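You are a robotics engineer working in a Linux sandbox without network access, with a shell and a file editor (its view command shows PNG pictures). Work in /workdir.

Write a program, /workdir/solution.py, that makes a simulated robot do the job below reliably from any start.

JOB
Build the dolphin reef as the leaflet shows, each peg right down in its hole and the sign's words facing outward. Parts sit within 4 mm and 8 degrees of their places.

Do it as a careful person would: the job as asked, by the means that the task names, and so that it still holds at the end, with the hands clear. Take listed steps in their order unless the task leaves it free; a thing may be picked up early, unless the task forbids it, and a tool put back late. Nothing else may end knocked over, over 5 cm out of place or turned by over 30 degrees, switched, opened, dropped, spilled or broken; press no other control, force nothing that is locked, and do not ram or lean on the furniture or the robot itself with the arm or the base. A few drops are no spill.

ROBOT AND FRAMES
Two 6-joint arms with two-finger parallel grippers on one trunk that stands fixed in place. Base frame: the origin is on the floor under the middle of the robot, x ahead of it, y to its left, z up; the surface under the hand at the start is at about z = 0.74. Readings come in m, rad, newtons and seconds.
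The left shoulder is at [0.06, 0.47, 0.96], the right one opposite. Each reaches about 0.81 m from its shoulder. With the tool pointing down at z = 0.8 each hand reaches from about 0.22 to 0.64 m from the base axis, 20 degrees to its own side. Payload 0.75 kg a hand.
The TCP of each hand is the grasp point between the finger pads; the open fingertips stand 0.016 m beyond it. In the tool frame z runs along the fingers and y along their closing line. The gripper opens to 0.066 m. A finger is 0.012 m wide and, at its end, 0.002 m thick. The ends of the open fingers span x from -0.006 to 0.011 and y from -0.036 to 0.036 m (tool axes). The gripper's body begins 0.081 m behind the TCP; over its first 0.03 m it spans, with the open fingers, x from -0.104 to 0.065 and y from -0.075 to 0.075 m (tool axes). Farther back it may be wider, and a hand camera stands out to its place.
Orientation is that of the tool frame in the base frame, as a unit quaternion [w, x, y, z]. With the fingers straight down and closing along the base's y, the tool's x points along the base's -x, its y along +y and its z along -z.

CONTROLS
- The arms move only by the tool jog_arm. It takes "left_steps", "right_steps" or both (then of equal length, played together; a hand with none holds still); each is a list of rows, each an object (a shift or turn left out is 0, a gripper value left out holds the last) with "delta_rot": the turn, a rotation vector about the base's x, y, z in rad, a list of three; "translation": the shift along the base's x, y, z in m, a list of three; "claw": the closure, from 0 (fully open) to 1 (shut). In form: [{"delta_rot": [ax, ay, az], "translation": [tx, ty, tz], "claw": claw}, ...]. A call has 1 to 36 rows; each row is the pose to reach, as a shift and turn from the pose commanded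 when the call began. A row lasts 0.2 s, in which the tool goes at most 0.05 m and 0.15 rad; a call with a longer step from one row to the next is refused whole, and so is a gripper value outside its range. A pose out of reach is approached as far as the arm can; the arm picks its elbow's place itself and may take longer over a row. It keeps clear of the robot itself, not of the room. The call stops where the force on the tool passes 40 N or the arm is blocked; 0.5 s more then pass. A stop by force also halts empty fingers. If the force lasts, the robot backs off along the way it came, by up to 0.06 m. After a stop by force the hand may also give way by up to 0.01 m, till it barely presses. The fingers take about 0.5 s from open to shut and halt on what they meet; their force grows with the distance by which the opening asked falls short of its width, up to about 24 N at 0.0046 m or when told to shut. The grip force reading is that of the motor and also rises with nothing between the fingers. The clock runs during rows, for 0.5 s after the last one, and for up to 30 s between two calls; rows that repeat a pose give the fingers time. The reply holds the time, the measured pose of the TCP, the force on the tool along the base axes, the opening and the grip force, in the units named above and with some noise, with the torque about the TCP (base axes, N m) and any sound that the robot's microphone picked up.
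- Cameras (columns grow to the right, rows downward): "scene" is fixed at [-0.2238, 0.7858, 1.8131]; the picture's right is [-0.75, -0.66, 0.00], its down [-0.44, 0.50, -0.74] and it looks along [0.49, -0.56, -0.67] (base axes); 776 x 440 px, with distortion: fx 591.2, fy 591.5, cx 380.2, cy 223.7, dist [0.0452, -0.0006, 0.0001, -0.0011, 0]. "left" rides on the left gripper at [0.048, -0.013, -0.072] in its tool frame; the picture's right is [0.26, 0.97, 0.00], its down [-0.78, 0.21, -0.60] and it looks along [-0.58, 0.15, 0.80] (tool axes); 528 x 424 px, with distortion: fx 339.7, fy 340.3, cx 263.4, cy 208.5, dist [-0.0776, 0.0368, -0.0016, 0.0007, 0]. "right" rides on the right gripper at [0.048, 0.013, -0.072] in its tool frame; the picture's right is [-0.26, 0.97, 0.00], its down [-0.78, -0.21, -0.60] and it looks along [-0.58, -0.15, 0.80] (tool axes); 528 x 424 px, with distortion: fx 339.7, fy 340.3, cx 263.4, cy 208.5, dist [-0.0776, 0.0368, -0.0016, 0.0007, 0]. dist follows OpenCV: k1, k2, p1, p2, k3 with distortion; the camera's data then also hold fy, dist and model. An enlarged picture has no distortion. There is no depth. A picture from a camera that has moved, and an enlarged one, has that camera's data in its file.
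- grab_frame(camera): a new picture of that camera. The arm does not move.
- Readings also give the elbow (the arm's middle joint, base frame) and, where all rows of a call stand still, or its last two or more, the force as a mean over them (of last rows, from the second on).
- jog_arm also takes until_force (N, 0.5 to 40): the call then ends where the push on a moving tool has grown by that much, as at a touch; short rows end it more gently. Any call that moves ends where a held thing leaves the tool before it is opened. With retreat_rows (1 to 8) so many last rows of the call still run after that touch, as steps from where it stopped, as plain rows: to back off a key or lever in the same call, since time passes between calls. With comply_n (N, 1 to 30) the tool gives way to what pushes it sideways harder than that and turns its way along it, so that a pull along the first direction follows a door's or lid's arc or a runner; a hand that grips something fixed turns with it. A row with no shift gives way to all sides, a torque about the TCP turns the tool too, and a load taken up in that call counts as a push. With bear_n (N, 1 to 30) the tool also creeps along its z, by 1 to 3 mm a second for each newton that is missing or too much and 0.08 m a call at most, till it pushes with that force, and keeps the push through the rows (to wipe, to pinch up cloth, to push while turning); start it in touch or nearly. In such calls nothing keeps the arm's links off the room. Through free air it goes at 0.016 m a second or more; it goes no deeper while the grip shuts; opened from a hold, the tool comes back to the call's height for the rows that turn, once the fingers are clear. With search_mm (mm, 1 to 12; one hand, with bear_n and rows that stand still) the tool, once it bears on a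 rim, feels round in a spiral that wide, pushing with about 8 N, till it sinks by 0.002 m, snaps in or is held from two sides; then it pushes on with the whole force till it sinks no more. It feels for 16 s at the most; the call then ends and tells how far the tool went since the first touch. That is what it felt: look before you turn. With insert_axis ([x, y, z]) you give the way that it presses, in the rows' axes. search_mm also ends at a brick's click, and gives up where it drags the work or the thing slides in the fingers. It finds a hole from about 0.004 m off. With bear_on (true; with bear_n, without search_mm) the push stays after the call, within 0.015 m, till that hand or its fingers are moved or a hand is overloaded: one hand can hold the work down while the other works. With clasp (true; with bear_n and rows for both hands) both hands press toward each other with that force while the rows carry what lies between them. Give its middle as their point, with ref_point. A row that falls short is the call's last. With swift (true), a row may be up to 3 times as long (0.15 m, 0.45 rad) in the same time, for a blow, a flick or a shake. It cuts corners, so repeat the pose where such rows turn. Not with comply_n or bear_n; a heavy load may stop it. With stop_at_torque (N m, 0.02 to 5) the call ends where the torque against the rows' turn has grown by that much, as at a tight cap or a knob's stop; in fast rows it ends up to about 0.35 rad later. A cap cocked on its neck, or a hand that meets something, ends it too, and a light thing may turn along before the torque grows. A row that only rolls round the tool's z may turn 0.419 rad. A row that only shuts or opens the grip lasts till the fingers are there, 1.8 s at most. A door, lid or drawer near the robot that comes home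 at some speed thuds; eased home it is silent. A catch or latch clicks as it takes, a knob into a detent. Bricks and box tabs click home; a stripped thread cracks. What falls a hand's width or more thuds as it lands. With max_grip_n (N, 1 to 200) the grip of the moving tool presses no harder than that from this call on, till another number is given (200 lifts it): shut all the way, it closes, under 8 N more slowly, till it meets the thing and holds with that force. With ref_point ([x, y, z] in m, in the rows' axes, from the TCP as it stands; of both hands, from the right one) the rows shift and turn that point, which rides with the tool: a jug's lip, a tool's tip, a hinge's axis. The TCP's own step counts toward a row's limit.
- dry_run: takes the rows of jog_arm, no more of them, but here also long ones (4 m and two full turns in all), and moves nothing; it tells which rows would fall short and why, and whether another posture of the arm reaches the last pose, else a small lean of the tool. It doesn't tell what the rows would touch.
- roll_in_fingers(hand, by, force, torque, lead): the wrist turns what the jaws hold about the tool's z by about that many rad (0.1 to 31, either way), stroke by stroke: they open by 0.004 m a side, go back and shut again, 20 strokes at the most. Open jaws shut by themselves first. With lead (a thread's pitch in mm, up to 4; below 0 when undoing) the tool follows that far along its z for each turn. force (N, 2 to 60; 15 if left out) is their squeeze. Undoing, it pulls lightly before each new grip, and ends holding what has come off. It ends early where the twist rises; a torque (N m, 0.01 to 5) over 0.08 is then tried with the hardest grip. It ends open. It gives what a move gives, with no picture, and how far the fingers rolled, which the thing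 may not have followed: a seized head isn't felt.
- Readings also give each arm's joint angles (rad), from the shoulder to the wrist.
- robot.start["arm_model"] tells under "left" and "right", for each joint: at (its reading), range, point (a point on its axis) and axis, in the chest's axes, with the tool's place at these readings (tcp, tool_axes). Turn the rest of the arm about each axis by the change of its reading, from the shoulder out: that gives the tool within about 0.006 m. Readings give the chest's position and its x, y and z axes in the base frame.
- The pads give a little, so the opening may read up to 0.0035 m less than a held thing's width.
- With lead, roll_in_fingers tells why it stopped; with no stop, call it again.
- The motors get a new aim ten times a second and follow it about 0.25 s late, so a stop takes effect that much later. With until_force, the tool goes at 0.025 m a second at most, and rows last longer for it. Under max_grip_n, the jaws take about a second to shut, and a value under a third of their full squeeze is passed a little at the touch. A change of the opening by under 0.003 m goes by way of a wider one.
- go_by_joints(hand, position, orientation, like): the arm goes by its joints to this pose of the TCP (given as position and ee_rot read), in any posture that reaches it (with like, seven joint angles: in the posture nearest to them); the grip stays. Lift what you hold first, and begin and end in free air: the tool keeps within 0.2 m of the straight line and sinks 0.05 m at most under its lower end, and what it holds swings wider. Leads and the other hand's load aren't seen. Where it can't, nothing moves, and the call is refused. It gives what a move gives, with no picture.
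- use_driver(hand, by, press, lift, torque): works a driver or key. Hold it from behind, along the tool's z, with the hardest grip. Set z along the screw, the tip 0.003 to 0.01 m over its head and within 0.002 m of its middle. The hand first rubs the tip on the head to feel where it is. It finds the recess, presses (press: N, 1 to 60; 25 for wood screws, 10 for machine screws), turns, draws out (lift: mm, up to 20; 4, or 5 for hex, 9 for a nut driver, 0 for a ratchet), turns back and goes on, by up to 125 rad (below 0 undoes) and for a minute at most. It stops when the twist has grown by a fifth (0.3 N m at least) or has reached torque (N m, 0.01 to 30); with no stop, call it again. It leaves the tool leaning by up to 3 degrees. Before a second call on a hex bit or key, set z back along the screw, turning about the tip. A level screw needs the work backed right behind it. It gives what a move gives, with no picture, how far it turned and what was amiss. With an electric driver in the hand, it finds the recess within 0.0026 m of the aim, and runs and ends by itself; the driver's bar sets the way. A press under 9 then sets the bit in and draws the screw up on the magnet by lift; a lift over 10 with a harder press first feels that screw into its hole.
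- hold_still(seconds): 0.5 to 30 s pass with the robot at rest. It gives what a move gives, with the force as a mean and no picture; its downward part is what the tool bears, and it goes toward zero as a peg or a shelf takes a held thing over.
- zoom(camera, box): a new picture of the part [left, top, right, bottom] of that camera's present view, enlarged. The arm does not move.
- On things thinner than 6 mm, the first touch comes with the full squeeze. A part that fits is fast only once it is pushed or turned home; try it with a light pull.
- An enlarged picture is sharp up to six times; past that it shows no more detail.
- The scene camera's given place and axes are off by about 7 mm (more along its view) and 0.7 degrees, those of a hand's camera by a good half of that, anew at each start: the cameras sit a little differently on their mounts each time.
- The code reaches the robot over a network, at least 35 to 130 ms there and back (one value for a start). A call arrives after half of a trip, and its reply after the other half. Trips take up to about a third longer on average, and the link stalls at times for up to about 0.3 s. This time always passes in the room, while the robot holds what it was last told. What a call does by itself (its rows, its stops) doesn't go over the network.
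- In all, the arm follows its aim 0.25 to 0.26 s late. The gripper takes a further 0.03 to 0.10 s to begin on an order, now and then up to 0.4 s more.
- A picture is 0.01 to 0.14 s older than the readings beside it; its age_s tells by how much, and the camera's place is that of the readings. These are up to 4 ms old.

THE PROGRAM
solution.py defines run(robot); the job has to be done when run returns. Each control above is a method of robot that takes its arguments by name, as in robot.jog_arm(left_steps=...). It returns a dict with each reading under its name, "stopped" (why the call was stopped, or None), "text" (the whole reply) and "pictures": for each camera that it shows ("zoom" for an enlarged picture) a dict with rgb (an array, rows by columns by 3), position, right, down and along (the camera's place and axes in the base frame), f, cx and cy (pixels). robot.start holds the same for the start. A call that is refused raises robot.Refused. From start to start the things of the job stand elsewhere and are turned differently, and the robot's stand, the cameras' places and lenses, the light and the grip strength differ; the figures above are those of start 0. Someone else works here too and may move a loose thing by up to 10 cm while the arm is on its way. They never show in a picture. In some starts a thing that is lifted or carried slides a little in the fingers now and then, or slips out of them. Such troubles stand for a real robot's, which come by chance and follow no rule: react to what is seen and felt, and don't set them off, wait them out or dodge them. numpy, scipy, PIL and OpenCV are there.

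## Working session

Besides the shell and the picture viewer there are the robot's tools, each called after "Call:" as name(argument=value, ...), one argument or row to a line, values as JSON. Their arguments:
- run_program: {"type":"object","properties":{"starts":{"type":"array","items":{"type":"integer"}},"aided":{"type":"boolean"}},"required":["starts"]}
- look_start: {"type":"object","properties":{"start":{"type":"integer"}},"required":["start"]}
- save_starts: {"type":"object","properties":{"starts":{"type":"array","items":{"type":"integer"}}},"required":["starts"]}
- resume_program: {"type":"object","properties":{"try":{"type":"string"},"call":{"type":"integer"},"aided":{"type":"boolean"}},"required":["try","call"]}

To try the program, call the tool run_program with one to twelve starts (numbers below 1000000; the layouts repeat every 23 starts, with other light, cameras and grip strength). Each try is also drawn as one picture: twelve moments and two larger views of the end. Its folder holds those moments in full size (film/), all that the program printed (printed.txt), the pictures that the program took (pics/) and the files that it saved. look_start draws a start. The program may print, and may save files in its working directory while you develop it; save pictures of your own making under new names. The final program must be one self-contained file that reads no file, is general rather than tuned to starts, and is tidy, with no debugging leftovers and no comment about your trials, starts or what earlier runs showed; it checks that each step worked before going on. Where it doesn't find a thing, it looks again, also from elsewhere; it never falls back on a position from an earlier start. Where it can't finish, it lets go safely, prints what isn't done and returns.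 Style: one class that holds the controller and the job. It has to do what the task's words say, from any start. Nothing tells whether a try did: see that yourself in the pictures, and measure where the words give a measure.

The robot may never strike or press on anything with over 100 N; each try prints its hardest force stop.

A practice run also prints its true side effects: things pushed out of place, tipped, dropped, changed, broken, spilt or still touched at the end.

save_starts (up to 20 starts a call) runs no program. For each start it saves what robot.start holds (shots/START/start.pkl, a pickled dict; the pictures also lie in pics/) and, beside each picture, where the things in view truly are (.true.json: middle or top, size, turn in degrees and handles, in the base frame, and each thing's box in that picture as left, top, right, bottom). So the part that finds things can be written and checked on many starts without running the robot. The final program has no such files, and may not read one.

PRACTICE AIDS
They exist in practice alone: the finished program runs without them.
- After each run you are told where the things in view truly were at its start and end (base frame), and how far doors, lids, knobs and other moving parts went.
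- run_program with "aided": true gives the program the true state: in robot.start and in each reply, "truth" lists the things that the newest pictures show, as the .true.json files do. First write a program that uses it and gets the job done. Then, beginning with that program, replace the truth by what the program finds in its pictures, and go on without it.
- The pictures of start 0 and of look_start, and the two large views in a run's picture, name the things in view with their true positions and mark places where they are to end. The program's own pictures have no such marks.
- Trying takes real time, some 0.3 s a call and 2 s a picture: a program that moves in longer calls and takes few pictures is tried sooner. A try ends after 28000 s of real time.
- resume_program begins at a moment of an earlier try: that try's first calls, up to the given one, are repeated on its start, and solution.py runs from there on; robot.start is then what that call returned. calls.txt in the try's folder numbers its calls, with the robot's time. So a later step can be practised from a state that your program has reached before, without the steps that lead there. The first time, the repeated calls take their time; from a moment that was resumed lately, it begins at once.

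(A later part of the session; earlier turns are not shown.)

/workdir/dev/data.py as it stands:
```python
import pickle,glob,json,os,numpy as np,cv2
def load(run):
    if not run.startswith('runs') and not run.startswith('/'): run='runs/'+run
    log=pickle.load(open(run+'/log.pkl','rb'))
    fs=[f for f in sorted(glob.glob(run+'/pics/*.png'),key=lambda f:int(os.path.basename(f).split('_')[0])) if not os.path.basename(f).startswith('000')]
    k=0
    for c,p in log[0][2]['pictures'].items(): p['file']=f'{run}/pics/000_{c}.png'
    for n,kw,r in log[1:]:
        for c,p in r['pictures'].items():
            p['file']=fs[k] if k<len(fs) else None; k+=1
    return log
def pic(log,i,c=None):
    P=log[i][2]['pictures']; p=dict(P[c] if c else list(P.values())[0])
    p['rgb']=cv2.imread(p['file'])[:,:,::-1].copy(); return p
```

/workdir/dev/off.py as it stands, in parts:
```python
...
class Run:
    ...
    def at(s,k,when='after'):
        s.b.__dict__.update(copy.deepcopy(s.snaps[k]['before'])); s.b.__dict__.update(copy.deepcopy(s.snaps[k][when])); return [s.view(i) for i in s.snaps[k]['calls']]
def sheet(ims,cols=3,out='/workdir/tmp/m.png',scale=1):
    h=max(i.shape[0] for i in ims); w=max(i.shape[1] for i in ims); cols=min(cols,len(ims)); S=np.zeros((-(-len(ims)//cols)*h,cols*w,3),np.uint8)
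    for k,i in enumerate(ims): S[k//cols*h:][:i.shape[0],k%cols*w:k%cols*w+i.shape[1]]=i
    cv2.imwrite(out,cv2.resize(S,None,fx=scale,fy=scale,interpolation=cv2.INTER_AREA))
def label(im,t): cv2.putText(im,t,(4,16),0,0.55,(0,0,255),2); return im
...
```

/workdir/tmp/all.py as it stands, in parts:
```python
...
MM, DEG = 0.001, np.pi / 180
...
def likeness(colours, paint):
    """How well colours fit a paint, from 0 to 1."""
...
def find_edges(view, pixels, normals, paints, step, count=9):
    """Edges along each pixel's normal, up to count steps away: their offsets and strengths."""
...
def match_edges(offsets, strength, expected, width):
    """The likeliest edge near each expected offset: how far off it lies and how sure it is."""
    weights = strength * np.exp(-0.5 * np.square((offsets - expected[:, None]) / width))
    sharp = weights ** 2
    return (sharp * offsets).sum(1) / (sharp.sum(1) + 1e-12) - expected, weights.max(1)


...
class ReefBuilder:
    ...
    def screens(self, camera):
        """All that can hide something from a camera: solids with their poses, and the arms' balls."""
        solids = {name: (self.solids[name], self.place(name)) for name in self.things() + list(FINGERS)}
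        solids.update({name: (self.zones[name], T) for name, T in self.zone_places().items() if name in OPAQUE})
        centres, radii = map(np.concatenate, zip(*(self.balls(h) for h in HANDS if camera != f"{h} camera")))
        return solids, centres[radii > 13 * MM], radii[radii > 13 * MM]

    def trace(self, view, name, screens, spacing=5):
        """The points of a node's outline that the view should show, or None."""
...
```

View /workdir/tmp/m.png

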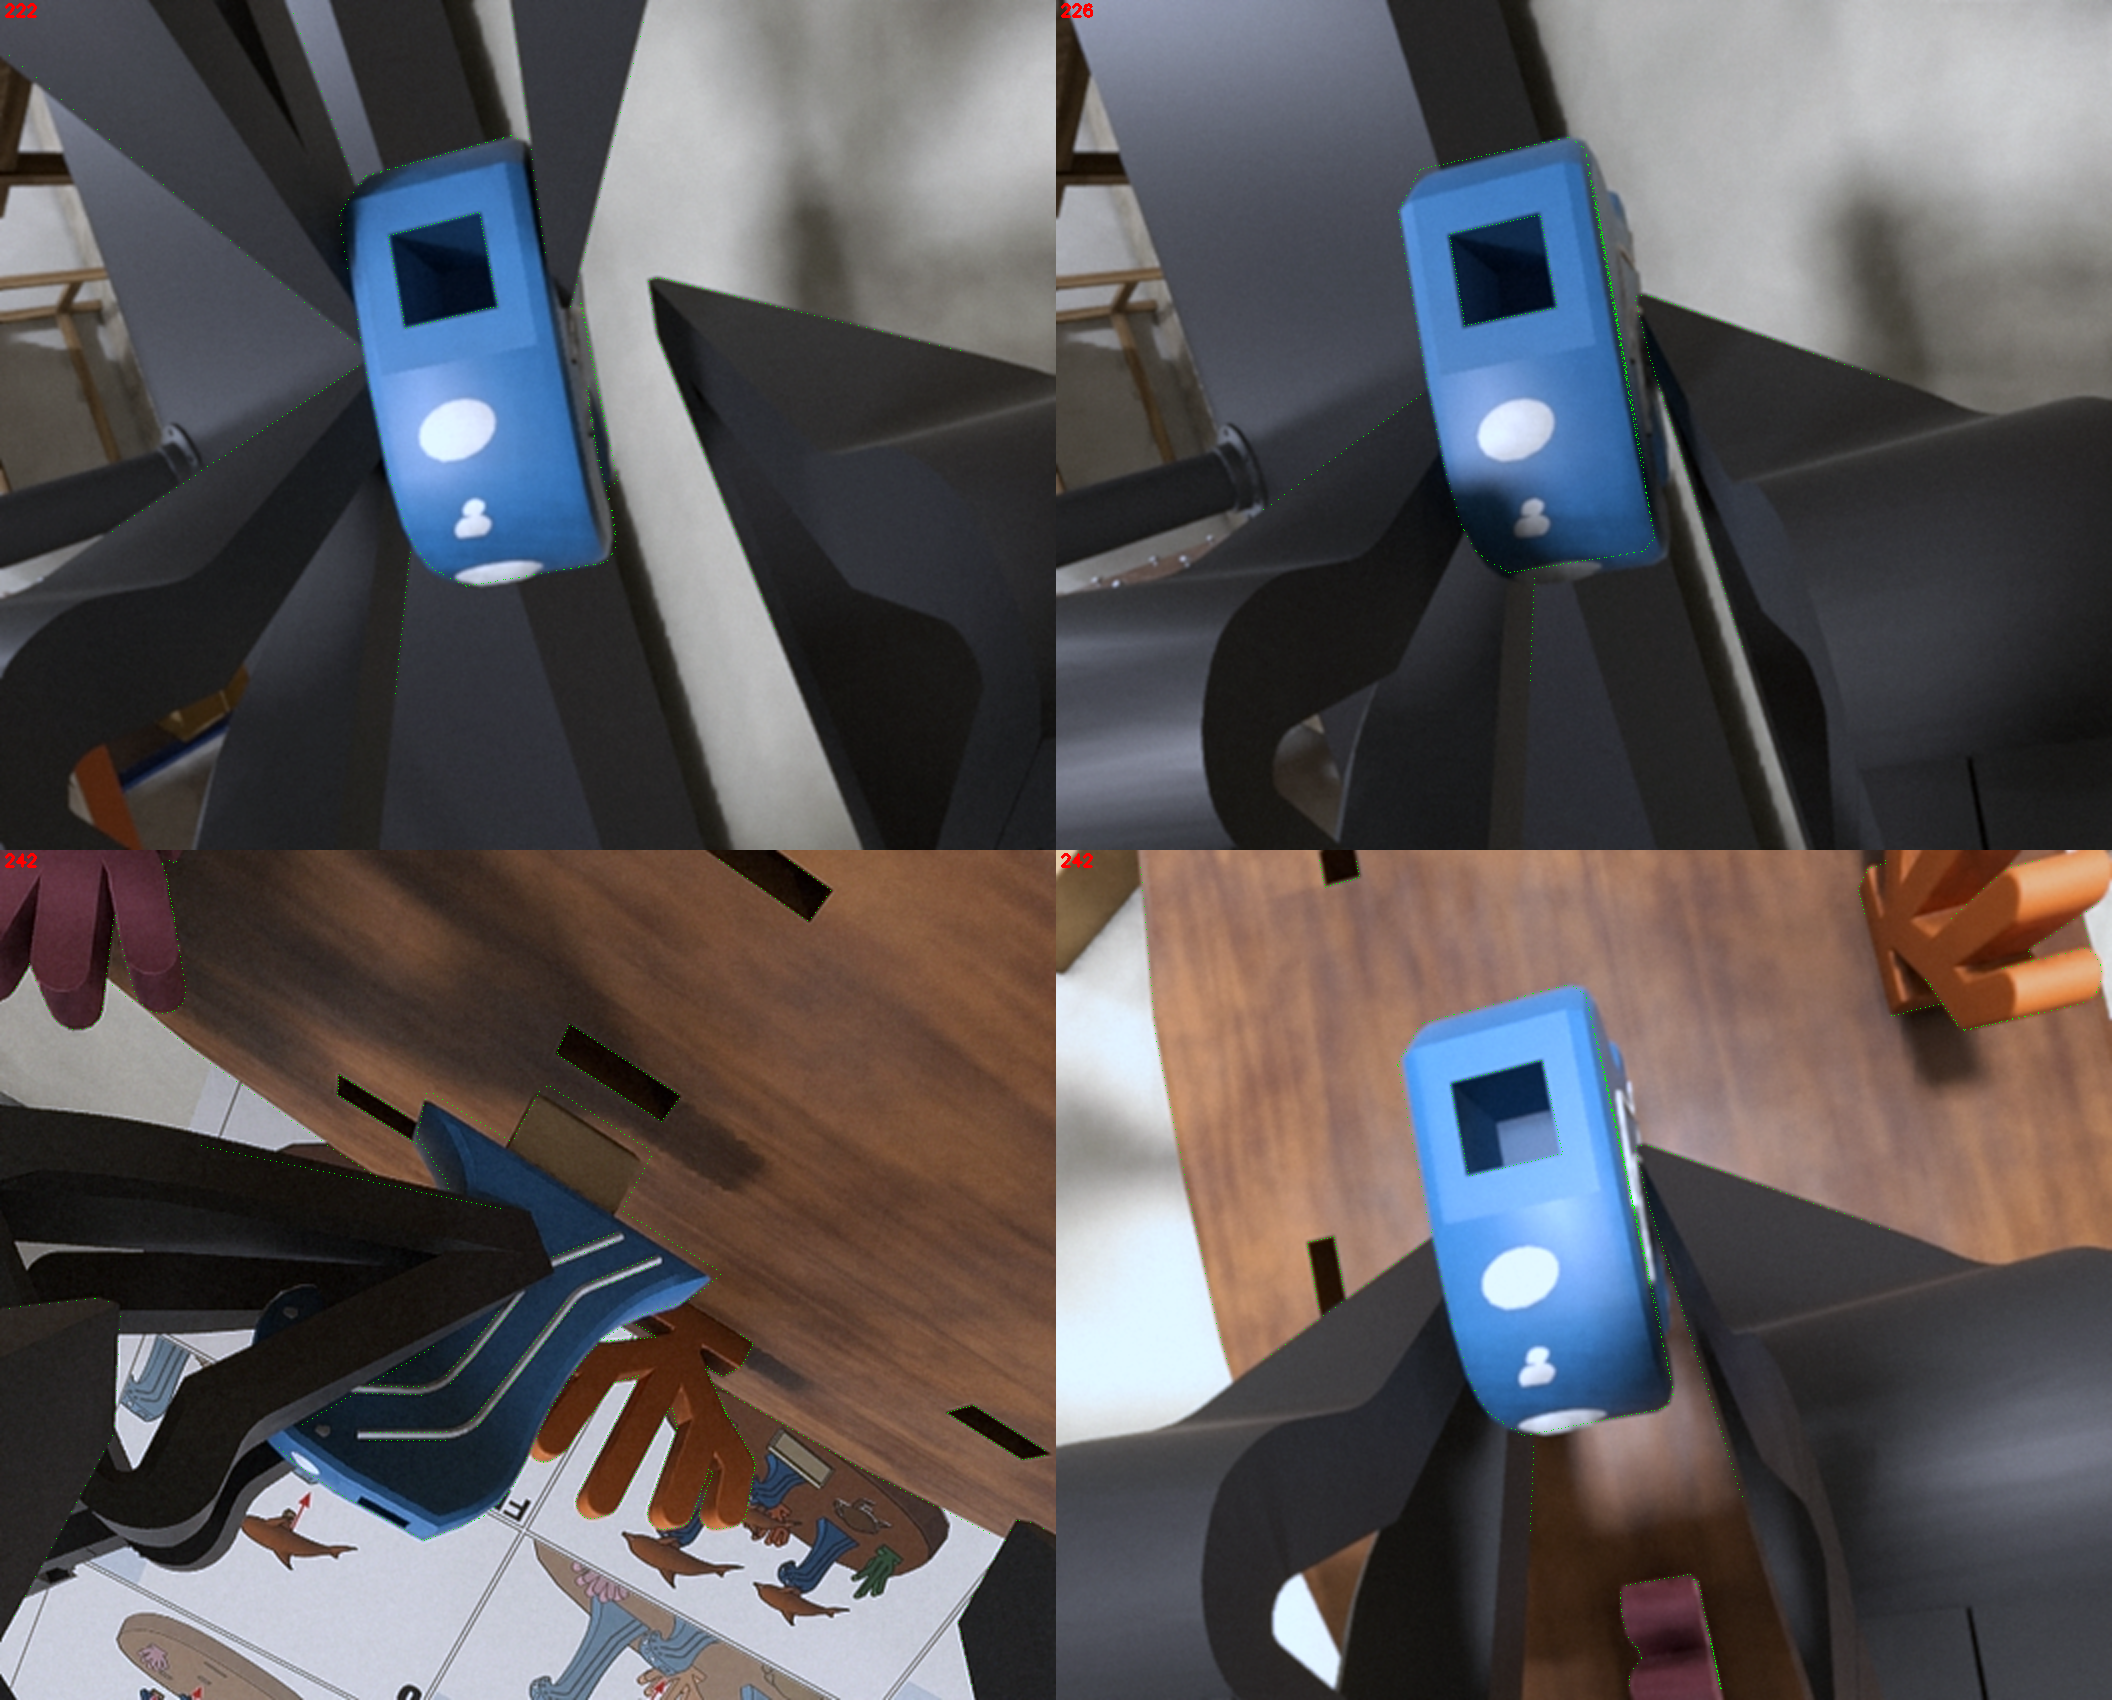

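```bash
cd /workdir && for f in runs/014_start*/dev.txt runs/015_start*/dev.txt; do echo $f; awk '/ grasp /{g=$0; sub(/.*grasp /,"",g); sub(/ z \[.*y \[/," y[",g); sub(/ open.*/,"",g); n=0} /watch_peg/{w=$0; sub(/.*watch_peg /,"",w); if(n==0){f=w; sub(/.*hold/,"",f)}; n++} /SEATED/{print g, "|", n-1, f, "|", w}' $f | sed 's/  */ /g'; done
```

```text
runs/014_start1/dev.txt
runs/014_start4/dev.txt
runs/015_start115/dev.txt
left seaweed at [ 0. 0. 20.] y[0. 1. 0.] | 1 [-1.1 -0.1 -0.9 0.2 -0.2 0.1] | [ 0.2 0.3 -12.7 0.1 -0.1 0.2] hold [-1.4 -0. -0.8 0.2 -0.5 0.2]
right pink coral at [ 0. 0. 20.] y[ 0. -1. -0.] | 1 [ 1.1 0.1 0.4 0.1 -0.6 0.3] | [ -0.5 0.3 -12.8 -0.2 0.1 0.1] hold [ 1. 0. 0.3 0. -0.7 0.2]
right orange coral at [12.1 0. 37. ] y[-0.7 -0. 0.7] | 1 [ 0.2 -0.1 -0.5 -0.1 -0.2 0.2] | [ -0.4 0.4 -13.1 -0.5 0. 0.2] hold [ 0.1 -0.1 -0.4 -0.2 -1.2 -0.1]
runs/015_start118/dev.txt
left seaweed at [ 0. 0. 20.] y[0. 1. 0.] | 1 [-0.5 -0.1 -1.1 0.2 -0.6 0.3] | [ 0.4 0.6 -12.9 0. -0.3 0.1] hold [-0.6 -0.1 -1. 0.2 -0.6 0.3]
right pink coral at [ 0. 0. 32.] y[ 0. -1. -0.] | 1 [-1.5 -0.1 -0.2 0.1 0.4 0.1] | [ -0.5 0.3 -13. -0. 0.2 0.3] hold [-1.6 -0.1 -0.4 0.3 0.3 -0.1]
left orange coral at [-4. 0. 33.9] y[-0.9 -0. -0.4] | 1 [ 1. -0.1 0.2 -0.5 -0.2 -0.5] | [ 0.2 0. -12.9 -1.3 -0.1 -0.8] hold [ 1. -0.1 0.2 -0.4 -1.9 -0.4]
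right short wave at [-1. 0. 48.] y[ 0. -1. -0.] | 2 [ 0.4 0.8 -0.7 -0.5 0.5 -1.4] | [ -0.6 0.5 -12.9 -0.1 0. -0.1] hold [ 0.5 0.6 -0.9 -0.4 -0.9 -1.4]
left medium wave at [-1. 0. 64.8] y[0. 1. 0.] | 1 [-1.5 -0.2 0.5 1.8 0.1 0.3] | [ -0.5 0.8 -12.5 -0.3 0.4 0.1] hold [-1.4 -0.2 0.5 1.4 -0.7 0.7]
right tall wave at [-2.5 0. 62. ] y[-1. -0. -0.] | 1 [ 1.1 -0.6 -0.2 2.8 0.5 1.6] | [ -0.6 0.5 -12.4 -0.5 0.2 -0.4] hold [ 1.1 -0.5 -0.3 2.3 -0.6 1.1]
right sign at [ 0. 0. 14.] y[ 0. -1. -0.] | 1 [ 0.9 -0.2 0.8 -0.1 -0. -0. ] | [ -0.3 0.2 -13. 0.1 -0.2 -0.1] hold [ 0.6 -0.2 1. -0.1 -0.8 -0.1]
runs/015_start119/dev.txt
left seaweed at [ 0. 0. 20.] y[ 0. -1. -0.] | 1 [-1. 0. 0.5 -0.4 -0.3 0.1] | [ -0.1 -0.4 -12.8 0.1 -0.1 0.1] hold [-1. 0. 0.5 -0.3 -0.9 0.2]
right pink coral at [ 0. 0. 32.] y[ 0. -1. -0.] | 1 [ 0.3 -0.1 0.7 -0. -0. 0. ] | [ -0.4 0.1 -13. -0.3 0.2 -0. ] hold [ 0.3 -0. 0.6 0.2 -0.2 -0.2]
right orange coral at [ 0. 0. 32.] y[0. 1. 0.] | 2 [-0.8 -0.1 -0.7 0. 0.1 -0. ] | [ 0.2 -0.5 -13. 0.1 -0.3 -0.1] hold [-0.7 -0.1 -1. 0. -0.4 -0.7]
right short wave at [-1. 0. 13.] y[0. 1. 0.] | 1 [-1.1 0.1 0.4 0.8 0.1 -1.4] | [ -0.2 0.2 -12.8 0.1 -0.5 0.1] hold [-1.1 0.2 0.3 0.7 0.6 -1.2]
right medium wave at [ 7.8 0. 79. ] y[-0.9 -0. 0.3] | 1 [ 0.2 -0.1 -0.4 -0.3 0.2 -0.5] | [ -0.5 0.2 -12.4 -1. -0.2 0.3] hold [ 0.3 -0.1 -0.4 -1. -1.5 -0.6]
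right tall wave at [-2.5 0. 45. ] y[-1. -0. -0.] | 1 [ 0.5 -0.1 -1.1 -0. -0.2 -0.3] | [ 0. 0.2 -12.4 -1.3 0.1 -0.1] hold [ 0.5 -0.1 -1.2 -0.2 -2. -0.4]
right sign at [ 0. 0. 14.] y[ 0. -1. -0.] | 2 [ 0.7 -0.1 -0.7 -0.3 0.3 -0.2] | [ -0.1 0.3 -12.9 0. 0. 0.4] hold [ 0.8 -0.1 -0.8 0.2 0.1 -0.4]
right turtle at [-2.9 0. 10.7] y[0. 1. 0.] | 3 [-0.9 0.1 -0.9 0.2 -0.7 -0.2] | [ -0. 0.3 -12.7 0.5 -1. 0.4] hold [-0.8 0.1 -0.3 0.5 3.6 -0. ]
right small dolphin at [ 0.2 0. 13.4] y[ 0. -1. -0.] | 1 [ 0.2 -0. -0.7 -0.4 -0.8 -0. ] | [ -0.1 0.8 -13.3 0. 0. -0. ] hold [ 0.1 -0.2 -0.6 0.2 -1.2 0.1]
right medium dolphin at [-1.5 0. 18. ] y[ 0. -1. -0.] | 1 [-0.3 -0. -0.7 0.6 -0.2 0.1] | [ -0.3 0.8 -13.2 0.1 0.5 -0.3] hold [-0.3 -0.1 -0.6 0.8 -0.2 0.3]
right large dolphin at [28.1 1.6 26.1] y[ 0. -0.9 -0.5] | 1 [ 0.7 0.4 -2. -5.1 0.2 -0.9] | [ -0.5 0.4 -13.2 -0.2 1.6 0.2] hold [ 0.7 0.2 -1.9 -4.7 1.6 -1.3]
runs/015_start126/dev.txt
left seaweed at [ 0. 0. 20.] y[0. 1. 0.] | 1 [-0.3 -0.1 -1.1 -0.7 0.1 -0.1] | [ 0.4 0.5 -13. -0.2 0.1 0.2] hold [-0.3 -0.1 -1.4 -0.6 -0.1 0.1]
right pink coral at [ 0. 0. 20.] y[ 0. -1. -0.] | 1 [ 1.1 0.2 0.1 0.2 -0.1 0. ] | [ -0.4 0.3 -13. 0. -0.1 -0.1] hold [ 1. 0.1 0.4 0.2 -0.3 -0.1]
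right orange coral at [-12.1 0. 37. ] y[0.7 0. 0.7] | 1 [ 0.3 -0. -0.6 -0.9 -0.1 0.9] | [ 0.4 -0.5 -13.1 0.3 0. -0.2] hold [ 0.3 -0.1 -0.5 -1.1 -0.5 0.6]
right short wave at [-1. 0. 13.] y[0. 1. 0.] | 13 [-0.9 3. -0.2 -2.9 -0.5 -1.8] | [ -0.9 -1.4 -12.8 0.2 0.3 0.1] hold [-0.7 1.5 0.1 -2.3 1.8 -1.2]
right medium wave at [ 7.7 0. 79. ] y[-0.9 -0. 0.3] | 1 [-0.4 -0.1 0.5 -0.7 -1. -0.8] | [ -0.6 0.4 -12.7 -0.1 -0.1 0.4] hold [-0.2 -0.2 0.3 -0.9 -1.9 -0.7]
right tall wave at [-1. 0. 33.4] y[ 0. -1. -0.] | 1 [-0.5 0.5 1. -1.9 -1. -1.3] | [ -0.8 0.2 -12.6 0. 0.3 -0.3] hold [-0.8 0.3 2.8 -1.8 -1.5 -1. ]
right sign at [ 0. 0. 14.] y[ 0. -1. -0.] | 1 [ 0.5 -0.1 0.7 0.6 -0.1 -0.2] | [ -0.3 0.2 -12.9 -0.2 -0.1 0.1] hold [ 0.3 -0.2 1.4 0.9 -0.6 -0.3]
right turtle at [-4.1 0. 11.4] y[ 0. -1. -0.] | 1 [ 0.9 0.1 -1.3 0.8 0.7 -0.3] | [ -0. 0.5 -12.5 0.1 -3.3 -0.2] hold [ 0.7 -0.1 -1. 0.9 -3.2 -0.4]
right small dolphin at [-1. 0. 14.1] y[ 0. -1. -0.] | 1 [ 0.6 -0. 1.3 0.1 0.7 0. ] | [ -0.6 0.5 -13.3 0.3 0.8 -0.2] hold [0.4 0.1 1.2 0.3 1.1 0.1]
right medium dolphin at [21.9 1.6 21.7] y[-0. 0.9 0.5] | 1 [-1.5 0. -1.5 3.7 3.4 -1.4] | [ -0.6 0.6 -12.9 0.2 0.4 -0.1] hold [-1.6 0. -1.3 3.3 3.5 -1.5]
right large dolphin at [-1. 0. 21.2] y[ 0. -1. -0.] | 1 [ 0.4 0.1 -0.8 -0.5 0.2 0.7] | [ -0.1 0.1 -13. -0.3 0.4 -0.6] hold [ 0.1 0. -0.3 -0.4 0.2 0.3]
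```

```bash
cd /workdir && cat dev/feas.py dev/fake.py tmp/t.py dev/reid.py; ls runs | tr '\n' ' '; cat shots/3/pics/*scene*.true.json | python3 -c "
import json,sys
d=json.load(sys.stdin); d=d if isinstance(d,list) else d.get('things',d)
for t in d: print({k:v for k,v in t.items() if k in ('name','centre','size','yaw','tilt')})"
```

```text
from fake import *
os.chdir('/workdir/tmp')
def chain(b,part):
    t=time.time()
    try: c,h,g=b.plan_pick(part)
    except Trouble: return 'NONE'
    o='%.1f %s'%(c,h[0]); G=b.grips[part]; k=np.abs(G.pose-g.pose).sum((1,2)).argmin()
    if np.abs(G.pose[k]-g.pose).sum()>1e-6: o+='~'
    return o+' %.0fs'%(time.time()-t)
if __name__=='__main__':
  for n in map(int,sys.argv[1:]):
    b=Dev(Fake(n)); b.from_truth()
    for p,(bd,at) in DRYING.items():
        if p not in b.local and bd in b.local: b.put(p,None,b.place(bd)@shift(*np.array(at)*MM),1,1)
        if p in b.local: b.attach(p,bd)
    if 'base' not in b.local: print(n,'no base'); continue
    out=[]
    for part in LEAFLET:
        out.append(chain(b,part) if part in b.local else '-')
        b.put(part,LEAFLET[part][0],shift(*np.array(LEAFLET[part][1])*MM),1,1)
    print('%2d'%n,' | '.join('%-10s'%o for o in out),flush=True)
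from off import *
import json
def truths(s):
    T={}
    for f in glob.glob(f'/workdir/shots/{s}/pics/*.true.json')+glob.glob(f'/workdir/shots/{s}/*.true.json'):
        d=json.load(open(f)); d=d if isinstance(d,list) else d.get('things',d)
        for t in d: T[tname(t)]=t
    return T
class Fake:
    class Refused(Exception): pass
    def __init__(s,n):
        s.start=pickle.load(open(f'/workdir/shots/{n}/start.pkl','rb')); s.start['truth']=list(truths(n).values())
        s.T={h:read_pose(s.start,h) for h in HANDS}; s.o={h:.066 for h in HANDS}; s.q={h:solve_arm(h,s.T[h]) for h in HANDS}; s.t=0
    def to(s,h,T):
        a=solve_arm(h,T); assert np.isfinite(a).all()
        s.q[h]=np.clip(s.q[h],a-friction_lead(h,a,np.ones(6)),a-friction_lead(h,a,-np.ones(6))); s.T[h]=T
    def reply(s):
        r=dict(stopped=None,text='',pictures={},time_s=s.t)
        for h in HANDS:
            T=tool_pose(h,s.q[h]); r.update({h+'_position':T[:3,3],h+'_ee_rot':np.roll(Rotation.from_matrix(T[:3,:3]).as_quat(),1),h+'_opening':s.o[h],h+'_joint angles':np.insert(s.q[h],2,0),h+'_force':[0,0,0],h+'_finger_force':0})
        return r
    def jog_arm(s,**k):
        for h in HANDS:
            T0=s.T[h]
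            for w in k.get(h+'_steps',[]):
                T=pose(rot(w['delta_rot'])@T0[:3,:3],T0[:3,3]+w['translation']); d=to_twist(inv(s.T[h])@T); assert norm(d[:3])<.05 and norm(d[3:])<.15
                s.to(h,T); s.t+=.2
                if 'claw' in w: s.o[h]=.066*(1-w['claw']) or s.b.grip[h].width-.001
        s.t+=.5; return s.reply()
    def go_by_joints(s,hand,position,orientation,like): s.to(hand,pose(Rotation.from_quat(np.roll(orientation,-1)).as_matrix(),position)); return s.reply()
    def zoom(s,camera,box): return dict(pictures={'zoom':s.start['pictures'][camera]})
    def hold_still(s,seconds): s.t+=seconds; return s.reply()
from fake import *
os.chdir('/workdir/tmp')
b=Dev(Fake(int(sys.argv[1]))); b.from_truth(); b.robot.robot.b=b
for p,(bd,at) in DRYING.items(): b.attach(p,bd)
b.fit=lambda v,n,*a:.7; b.agreement=lambda *a,**k:.7; b.read_sign=lambda v:False
def seated(p,*a):
    ok=norm((b.place(p)-b.seat(p))[:3,3])<.008
    if ok and b.parent[p] not in HANDS: b.local[p]=inv(b.place(b.parent[p]))@b.seat(p)
    return ok
b.is_seated=seated
h=b.pick('seaweed',False); b.recover(False)
b.build(); b.close()
from off import *
R=Run(sys.argv[1]); b=R.b; ims=[]; ks=[int(a) for a in sys.argv[2:]] or [k for k,s in enumerate(R.snaps) if 'spot' in s]
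g0,t0=b.guesses,b.try_guess
for k in ks:
    s=R.snaps[k]; v=R.at(k,'before')[0]; log=[]
    def g(*a): r=g0(*a); log.append('g%.2f'%r[0][0]); return r
    def t(*a): r=t0(*a); log.append('%.2f'%r[0]); return r
    b.guesses,b.try_guess=g,t; c=time.time(); ok=b.identify(v,s['names'],s['spot']); print(k,s['names'][0],ok,' '.join(log)[:230],'%.1fs'%(time.time()-c))
    if ok and s['names'][0] in LEAFLET or sys.argv[2:]: ims.append(label(overlay(b,v),str(k)))
sheet(ims)
003_start1 004_start1 005_start0 005_start11 005_start15 005_start18 005_start20 005_start3 005_start4 005_start8 006_start4 006_start7 006_start8 007_start6 008_start12 008_start3 009_start10 009_start12 010_start10 010_start9 011_start10 011_start9 012_start9 013_start0 013_start11 013_start3 014_start1 014_start4 015_start115 015_start118 015_start119 015_start126 {'name': 'orange coral', 'centre': [0.434, 0.335, 0.779], 'size': [0.061, 0.012, 0.065], 'yaw': -89.0, 'tilt': 0}
{'name': 'pink coral', 'centre': [0.435, 0.235, 0.774], 'size': [0.049, 0.012, 0.054], 'yaw': -89.0, 'tilt': 0}
{'name': 'green seaweed', 'centre': [0.582, 0.457, 0.781], 'size': [0.037, 0.012, 0.082], 'yaw': 136.0, 'tilt': 0}
{'name': 'tall wave', 'centre': [0.628, 0.481, 0.78], 'size': [0.058, 0.018, 0.138], 'yaw': 91.0, 'tilt': 74}
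{'name': 'medium wave', 'centre': [0.669, 0.191, 0.792], 'size': [0.058, 0.018, 0.105], 'yaw': 0.0, 'tilt': 0}
{'name': 'short wave', 'centre': [0.688, 0.298, 0.775], 'size': [0.058, 0.018, 0.071], 'yaw': 122.0, 'tilt': 0}
{'name': 'pegged turtle', 'centre': [0.717, -0.271, 0.759], 'size': [0.067, 0.07, 0.038], 'yaw': -108.0, 'tilt': 0}
{'name': 'title sign', 'centre': [0.437, -0.316, 0.766], 'size': [0.076, 0.008, 0.039], 'yaw': -81.0, 'tilt': 0}
{'name': 'large leaping dolphin', 'centre': [0.618, -0.337, 0.804], 'size': [0.137, 0.061, 0.067], 'yaw': -81.0, 'tilt': 0}
{'name': 'medium leaping dolphin', 'centre': [0.526, -0.3, 0.802], 'size': [0.109, 0.049, 0.053], 'yaw': -81.0, 'tilt': 0}
{'name': 'small leaping dolphin', 'centre': [0.546, -0.428, 0.798], 'size': [0.084, 0.038, 0.046], 'yaw': -81.0, 'tilt': 0}
{'name': 'reef base', 'centre': [0.548, -0.008, 0.761], 'size': [0.336, 0.201, 0.042], 'yaw': -90.0, 'tilt': 0}
{'name': 'drying board', 'centre': [0.519, 0.287, 0.75], 'size': [0.2, 0.23, 0.02], 'yaw': -89.0, 'tilt': 0}
{'name': 'drying board', 'centre': [0.53, -0.36, 0.764], 'size': [0.2, 0.23, 0.048], 'yaw': -81.0, 'tilt': 0}
```

View /workdir/runs/015_start118/film.png

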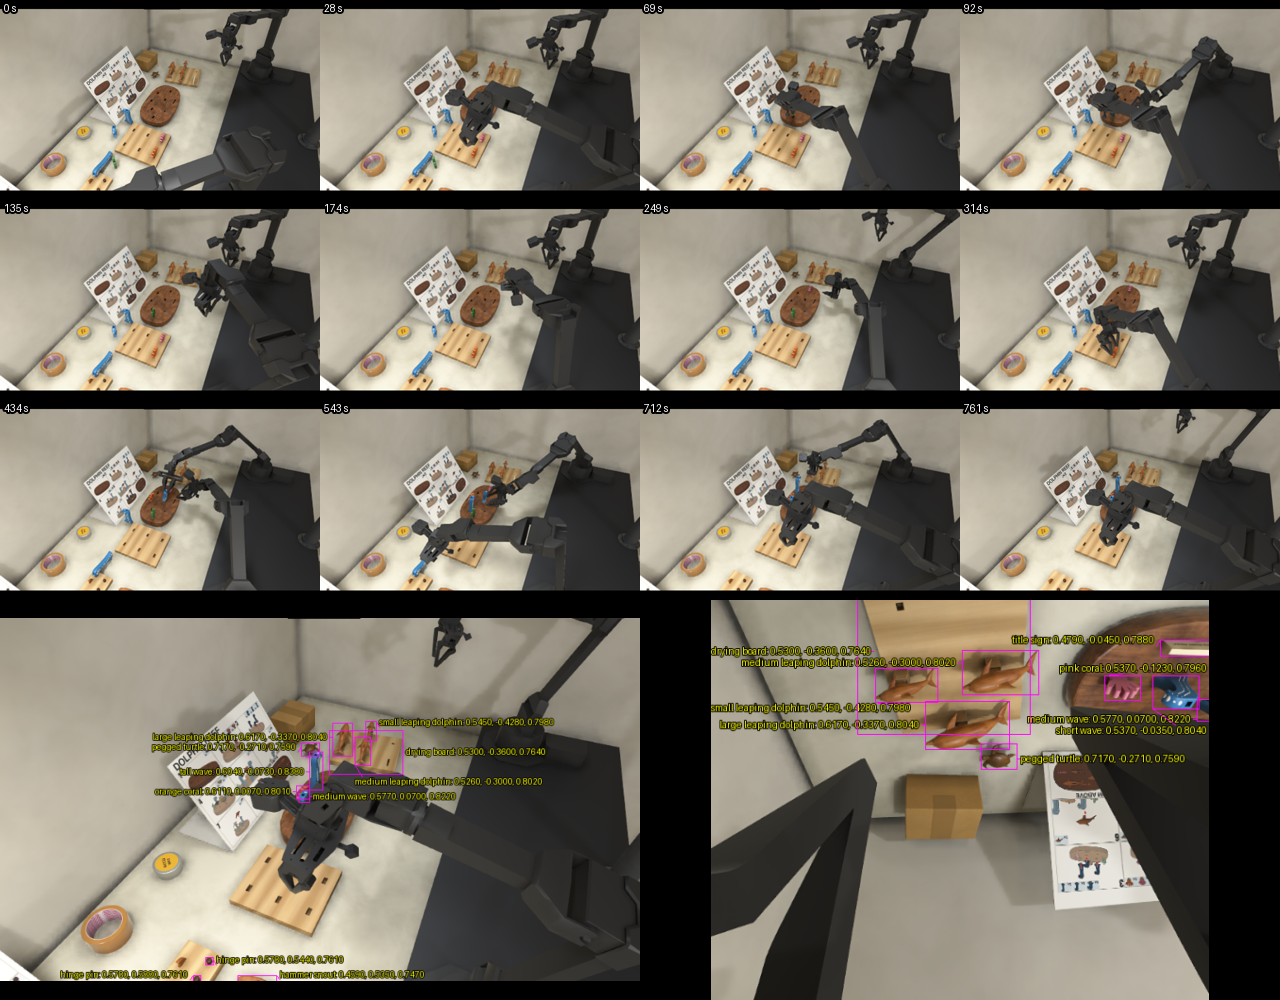

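```bash
cd /workdir && grep "fit#.*pink coral" runs/015_start11[589]/dev.txt | awk '{print substr($1,11,7),$3,$4,$7}' | tr '\n' ';'; cat > tmp/pk.py <<'E'
from off import *
ims=[]
for run,k in [a.split(':') for a in sys.argv[2:]]:
    R=Run(run); b=R.b; v=R.at(int(k))[0]; name=sys.argv[1]
    t=b.trace(v,name,b.screens(v.camera)); step=int(np.clip(0.7*MM/t.pixel_size,1,3))
    off,st=find_edges(v,t.pixels,t.directions,t.paints,step,4); miss,sure=match_edges(off,st,np.zeros(len(off)),1.5*step)
    c=(t.pixels.max(0)+t.pixels.min(0))/2; h=np.ptp(t.pixels,axis=0).max()*0.6; z=260/h
    im=cv2.warpAffine(np.clip(v.image[:,:,::-1],0,255).astype(np.uint8),np.array([[z,0,260-z*c[0]],[0,z,260-z*c[1]]]),(520,520),flags=cv2.INTER_CUBIC)
    for p,s in zip(t.pixels,sure): cv2.circle(im,tuple(np.round((p-c)*z+260).astype(int).tolist()),2,(0,int(255*min(1,2*s)),int(255*min(1,2-2*s))),-1)
    u=np.round(t.pixels-3*t.directions).astype(int); col=v.image[u[:,1],u[:,0]][t.paints==t.paints[0]]; L=np.log(col+6); a,bb=L[:,0]-L[:,1],L[:,1]-L[:,2]
    print(run,k,'%.2f'%sure.mean(),'hue',np.percentile(np.degrees(np.arctan2(bb,a)),[10,50,90]),'sat',np.percentile(np.hypot(a,bb),[10,50,90])*10,'like',np.percentile(likeness(col,t.paints[0]),[10,50,90]))
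    ims.append(label(im,run+':'+k))
sheet(ims)
E
./py tmp/pk.py "pink coral" 015_start118:68 015_start118:71 015_start118:113 015_start126:146 015_start118:75 015_start118:78
```

```text
tart115 fit#60 l 0.48;tart115 fit#63 l 0.49;tart115 fit#66 l 0.60;tart115 fit#69 l 0.70;tart115 fit#72 r 0.77;tart115 fit#75 r 0.74;tart115 fit#78 r 0.71;tart115 fit#83 r 0.46;tart115 fit#84 r 0.46;tart115 fit#88 l 0.47;tart115 fit#89 l 0.47;tart115 fit#93 l 0.45;tart115 fit#94 l 0.45;tart115 fit#98 l 0.48;tart118 fit#54 r 0.00;tart118 fit#57 r 0.00;tart118 fit#71 l 0.49;tart118 fit#75 l 0.52;tart118 fit#78 l 0.53;tart118 fit#81 l 0.69;tart118 fit#84 l 0.78;tart118 fit#87 r 0.71;tart118 fit#90 r 0.73;tart118 fit#93 r 0.73;tart118 fit#98 r 0.54;tart118 fit#99 r 0.54;tart118 fit#103 l 0.54;tart118 fit#104 l 0.53;tart118 fit#108 l 0.54;tart118 fit#109 l 0.53;tart118 fit#113 l 0.53;tart119 fit#56 l 0.47;tart119 fit#59 l 0.48;tart119 fit#62 l 0.55;tart119 fit#65 l 0.68;tart119 fit#68 r 0.66;tart119 fit#71 r 0.59;tart119 fit#74 r 0.60;tart119 fit#79 r 0.48;tart119 fit#80 r 0.47;tart119 fit#84 l 0.49;tart119 fit#85 l 0.49;tart119 fit#89 l 0.46;tart119 fit#90 l 0.47;tart119 fit#94 l 0.50;tart119 fit#441 r 0.47;015_start118 68 0.50 hue [-28.9 -26.3  -2.2] sat [4.6 5.7 6.4] like [0.6 0.8 0.9]
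015_start118 71 0.48 hue [-31.4 -18.4  -3.3] sat [4.2 5.8 6.6] like [0.6 0.8 1. ]
015_start118 113 0.52 hue [-28.6 -19.1 -11. ] sat [4.9 5.8 6.3] like [0.8 0.9 1. ]
015_start126 146 0.63 hue [-25.7 -13.4  -8.5] sat [5.2 6.  6.7] like [0.8 0.9 1. ]
015_start118 75 0.50 hue [-26.7 -21.8 -15.7] sat [4.6 5.5 6.9] like [0.8 0.9 1. ]
015_start118 78 0.55 hue [-27.5 -19.7   0.5] sat [4.8 5.3 6. ] like [0.6 0.8 1. ]
```

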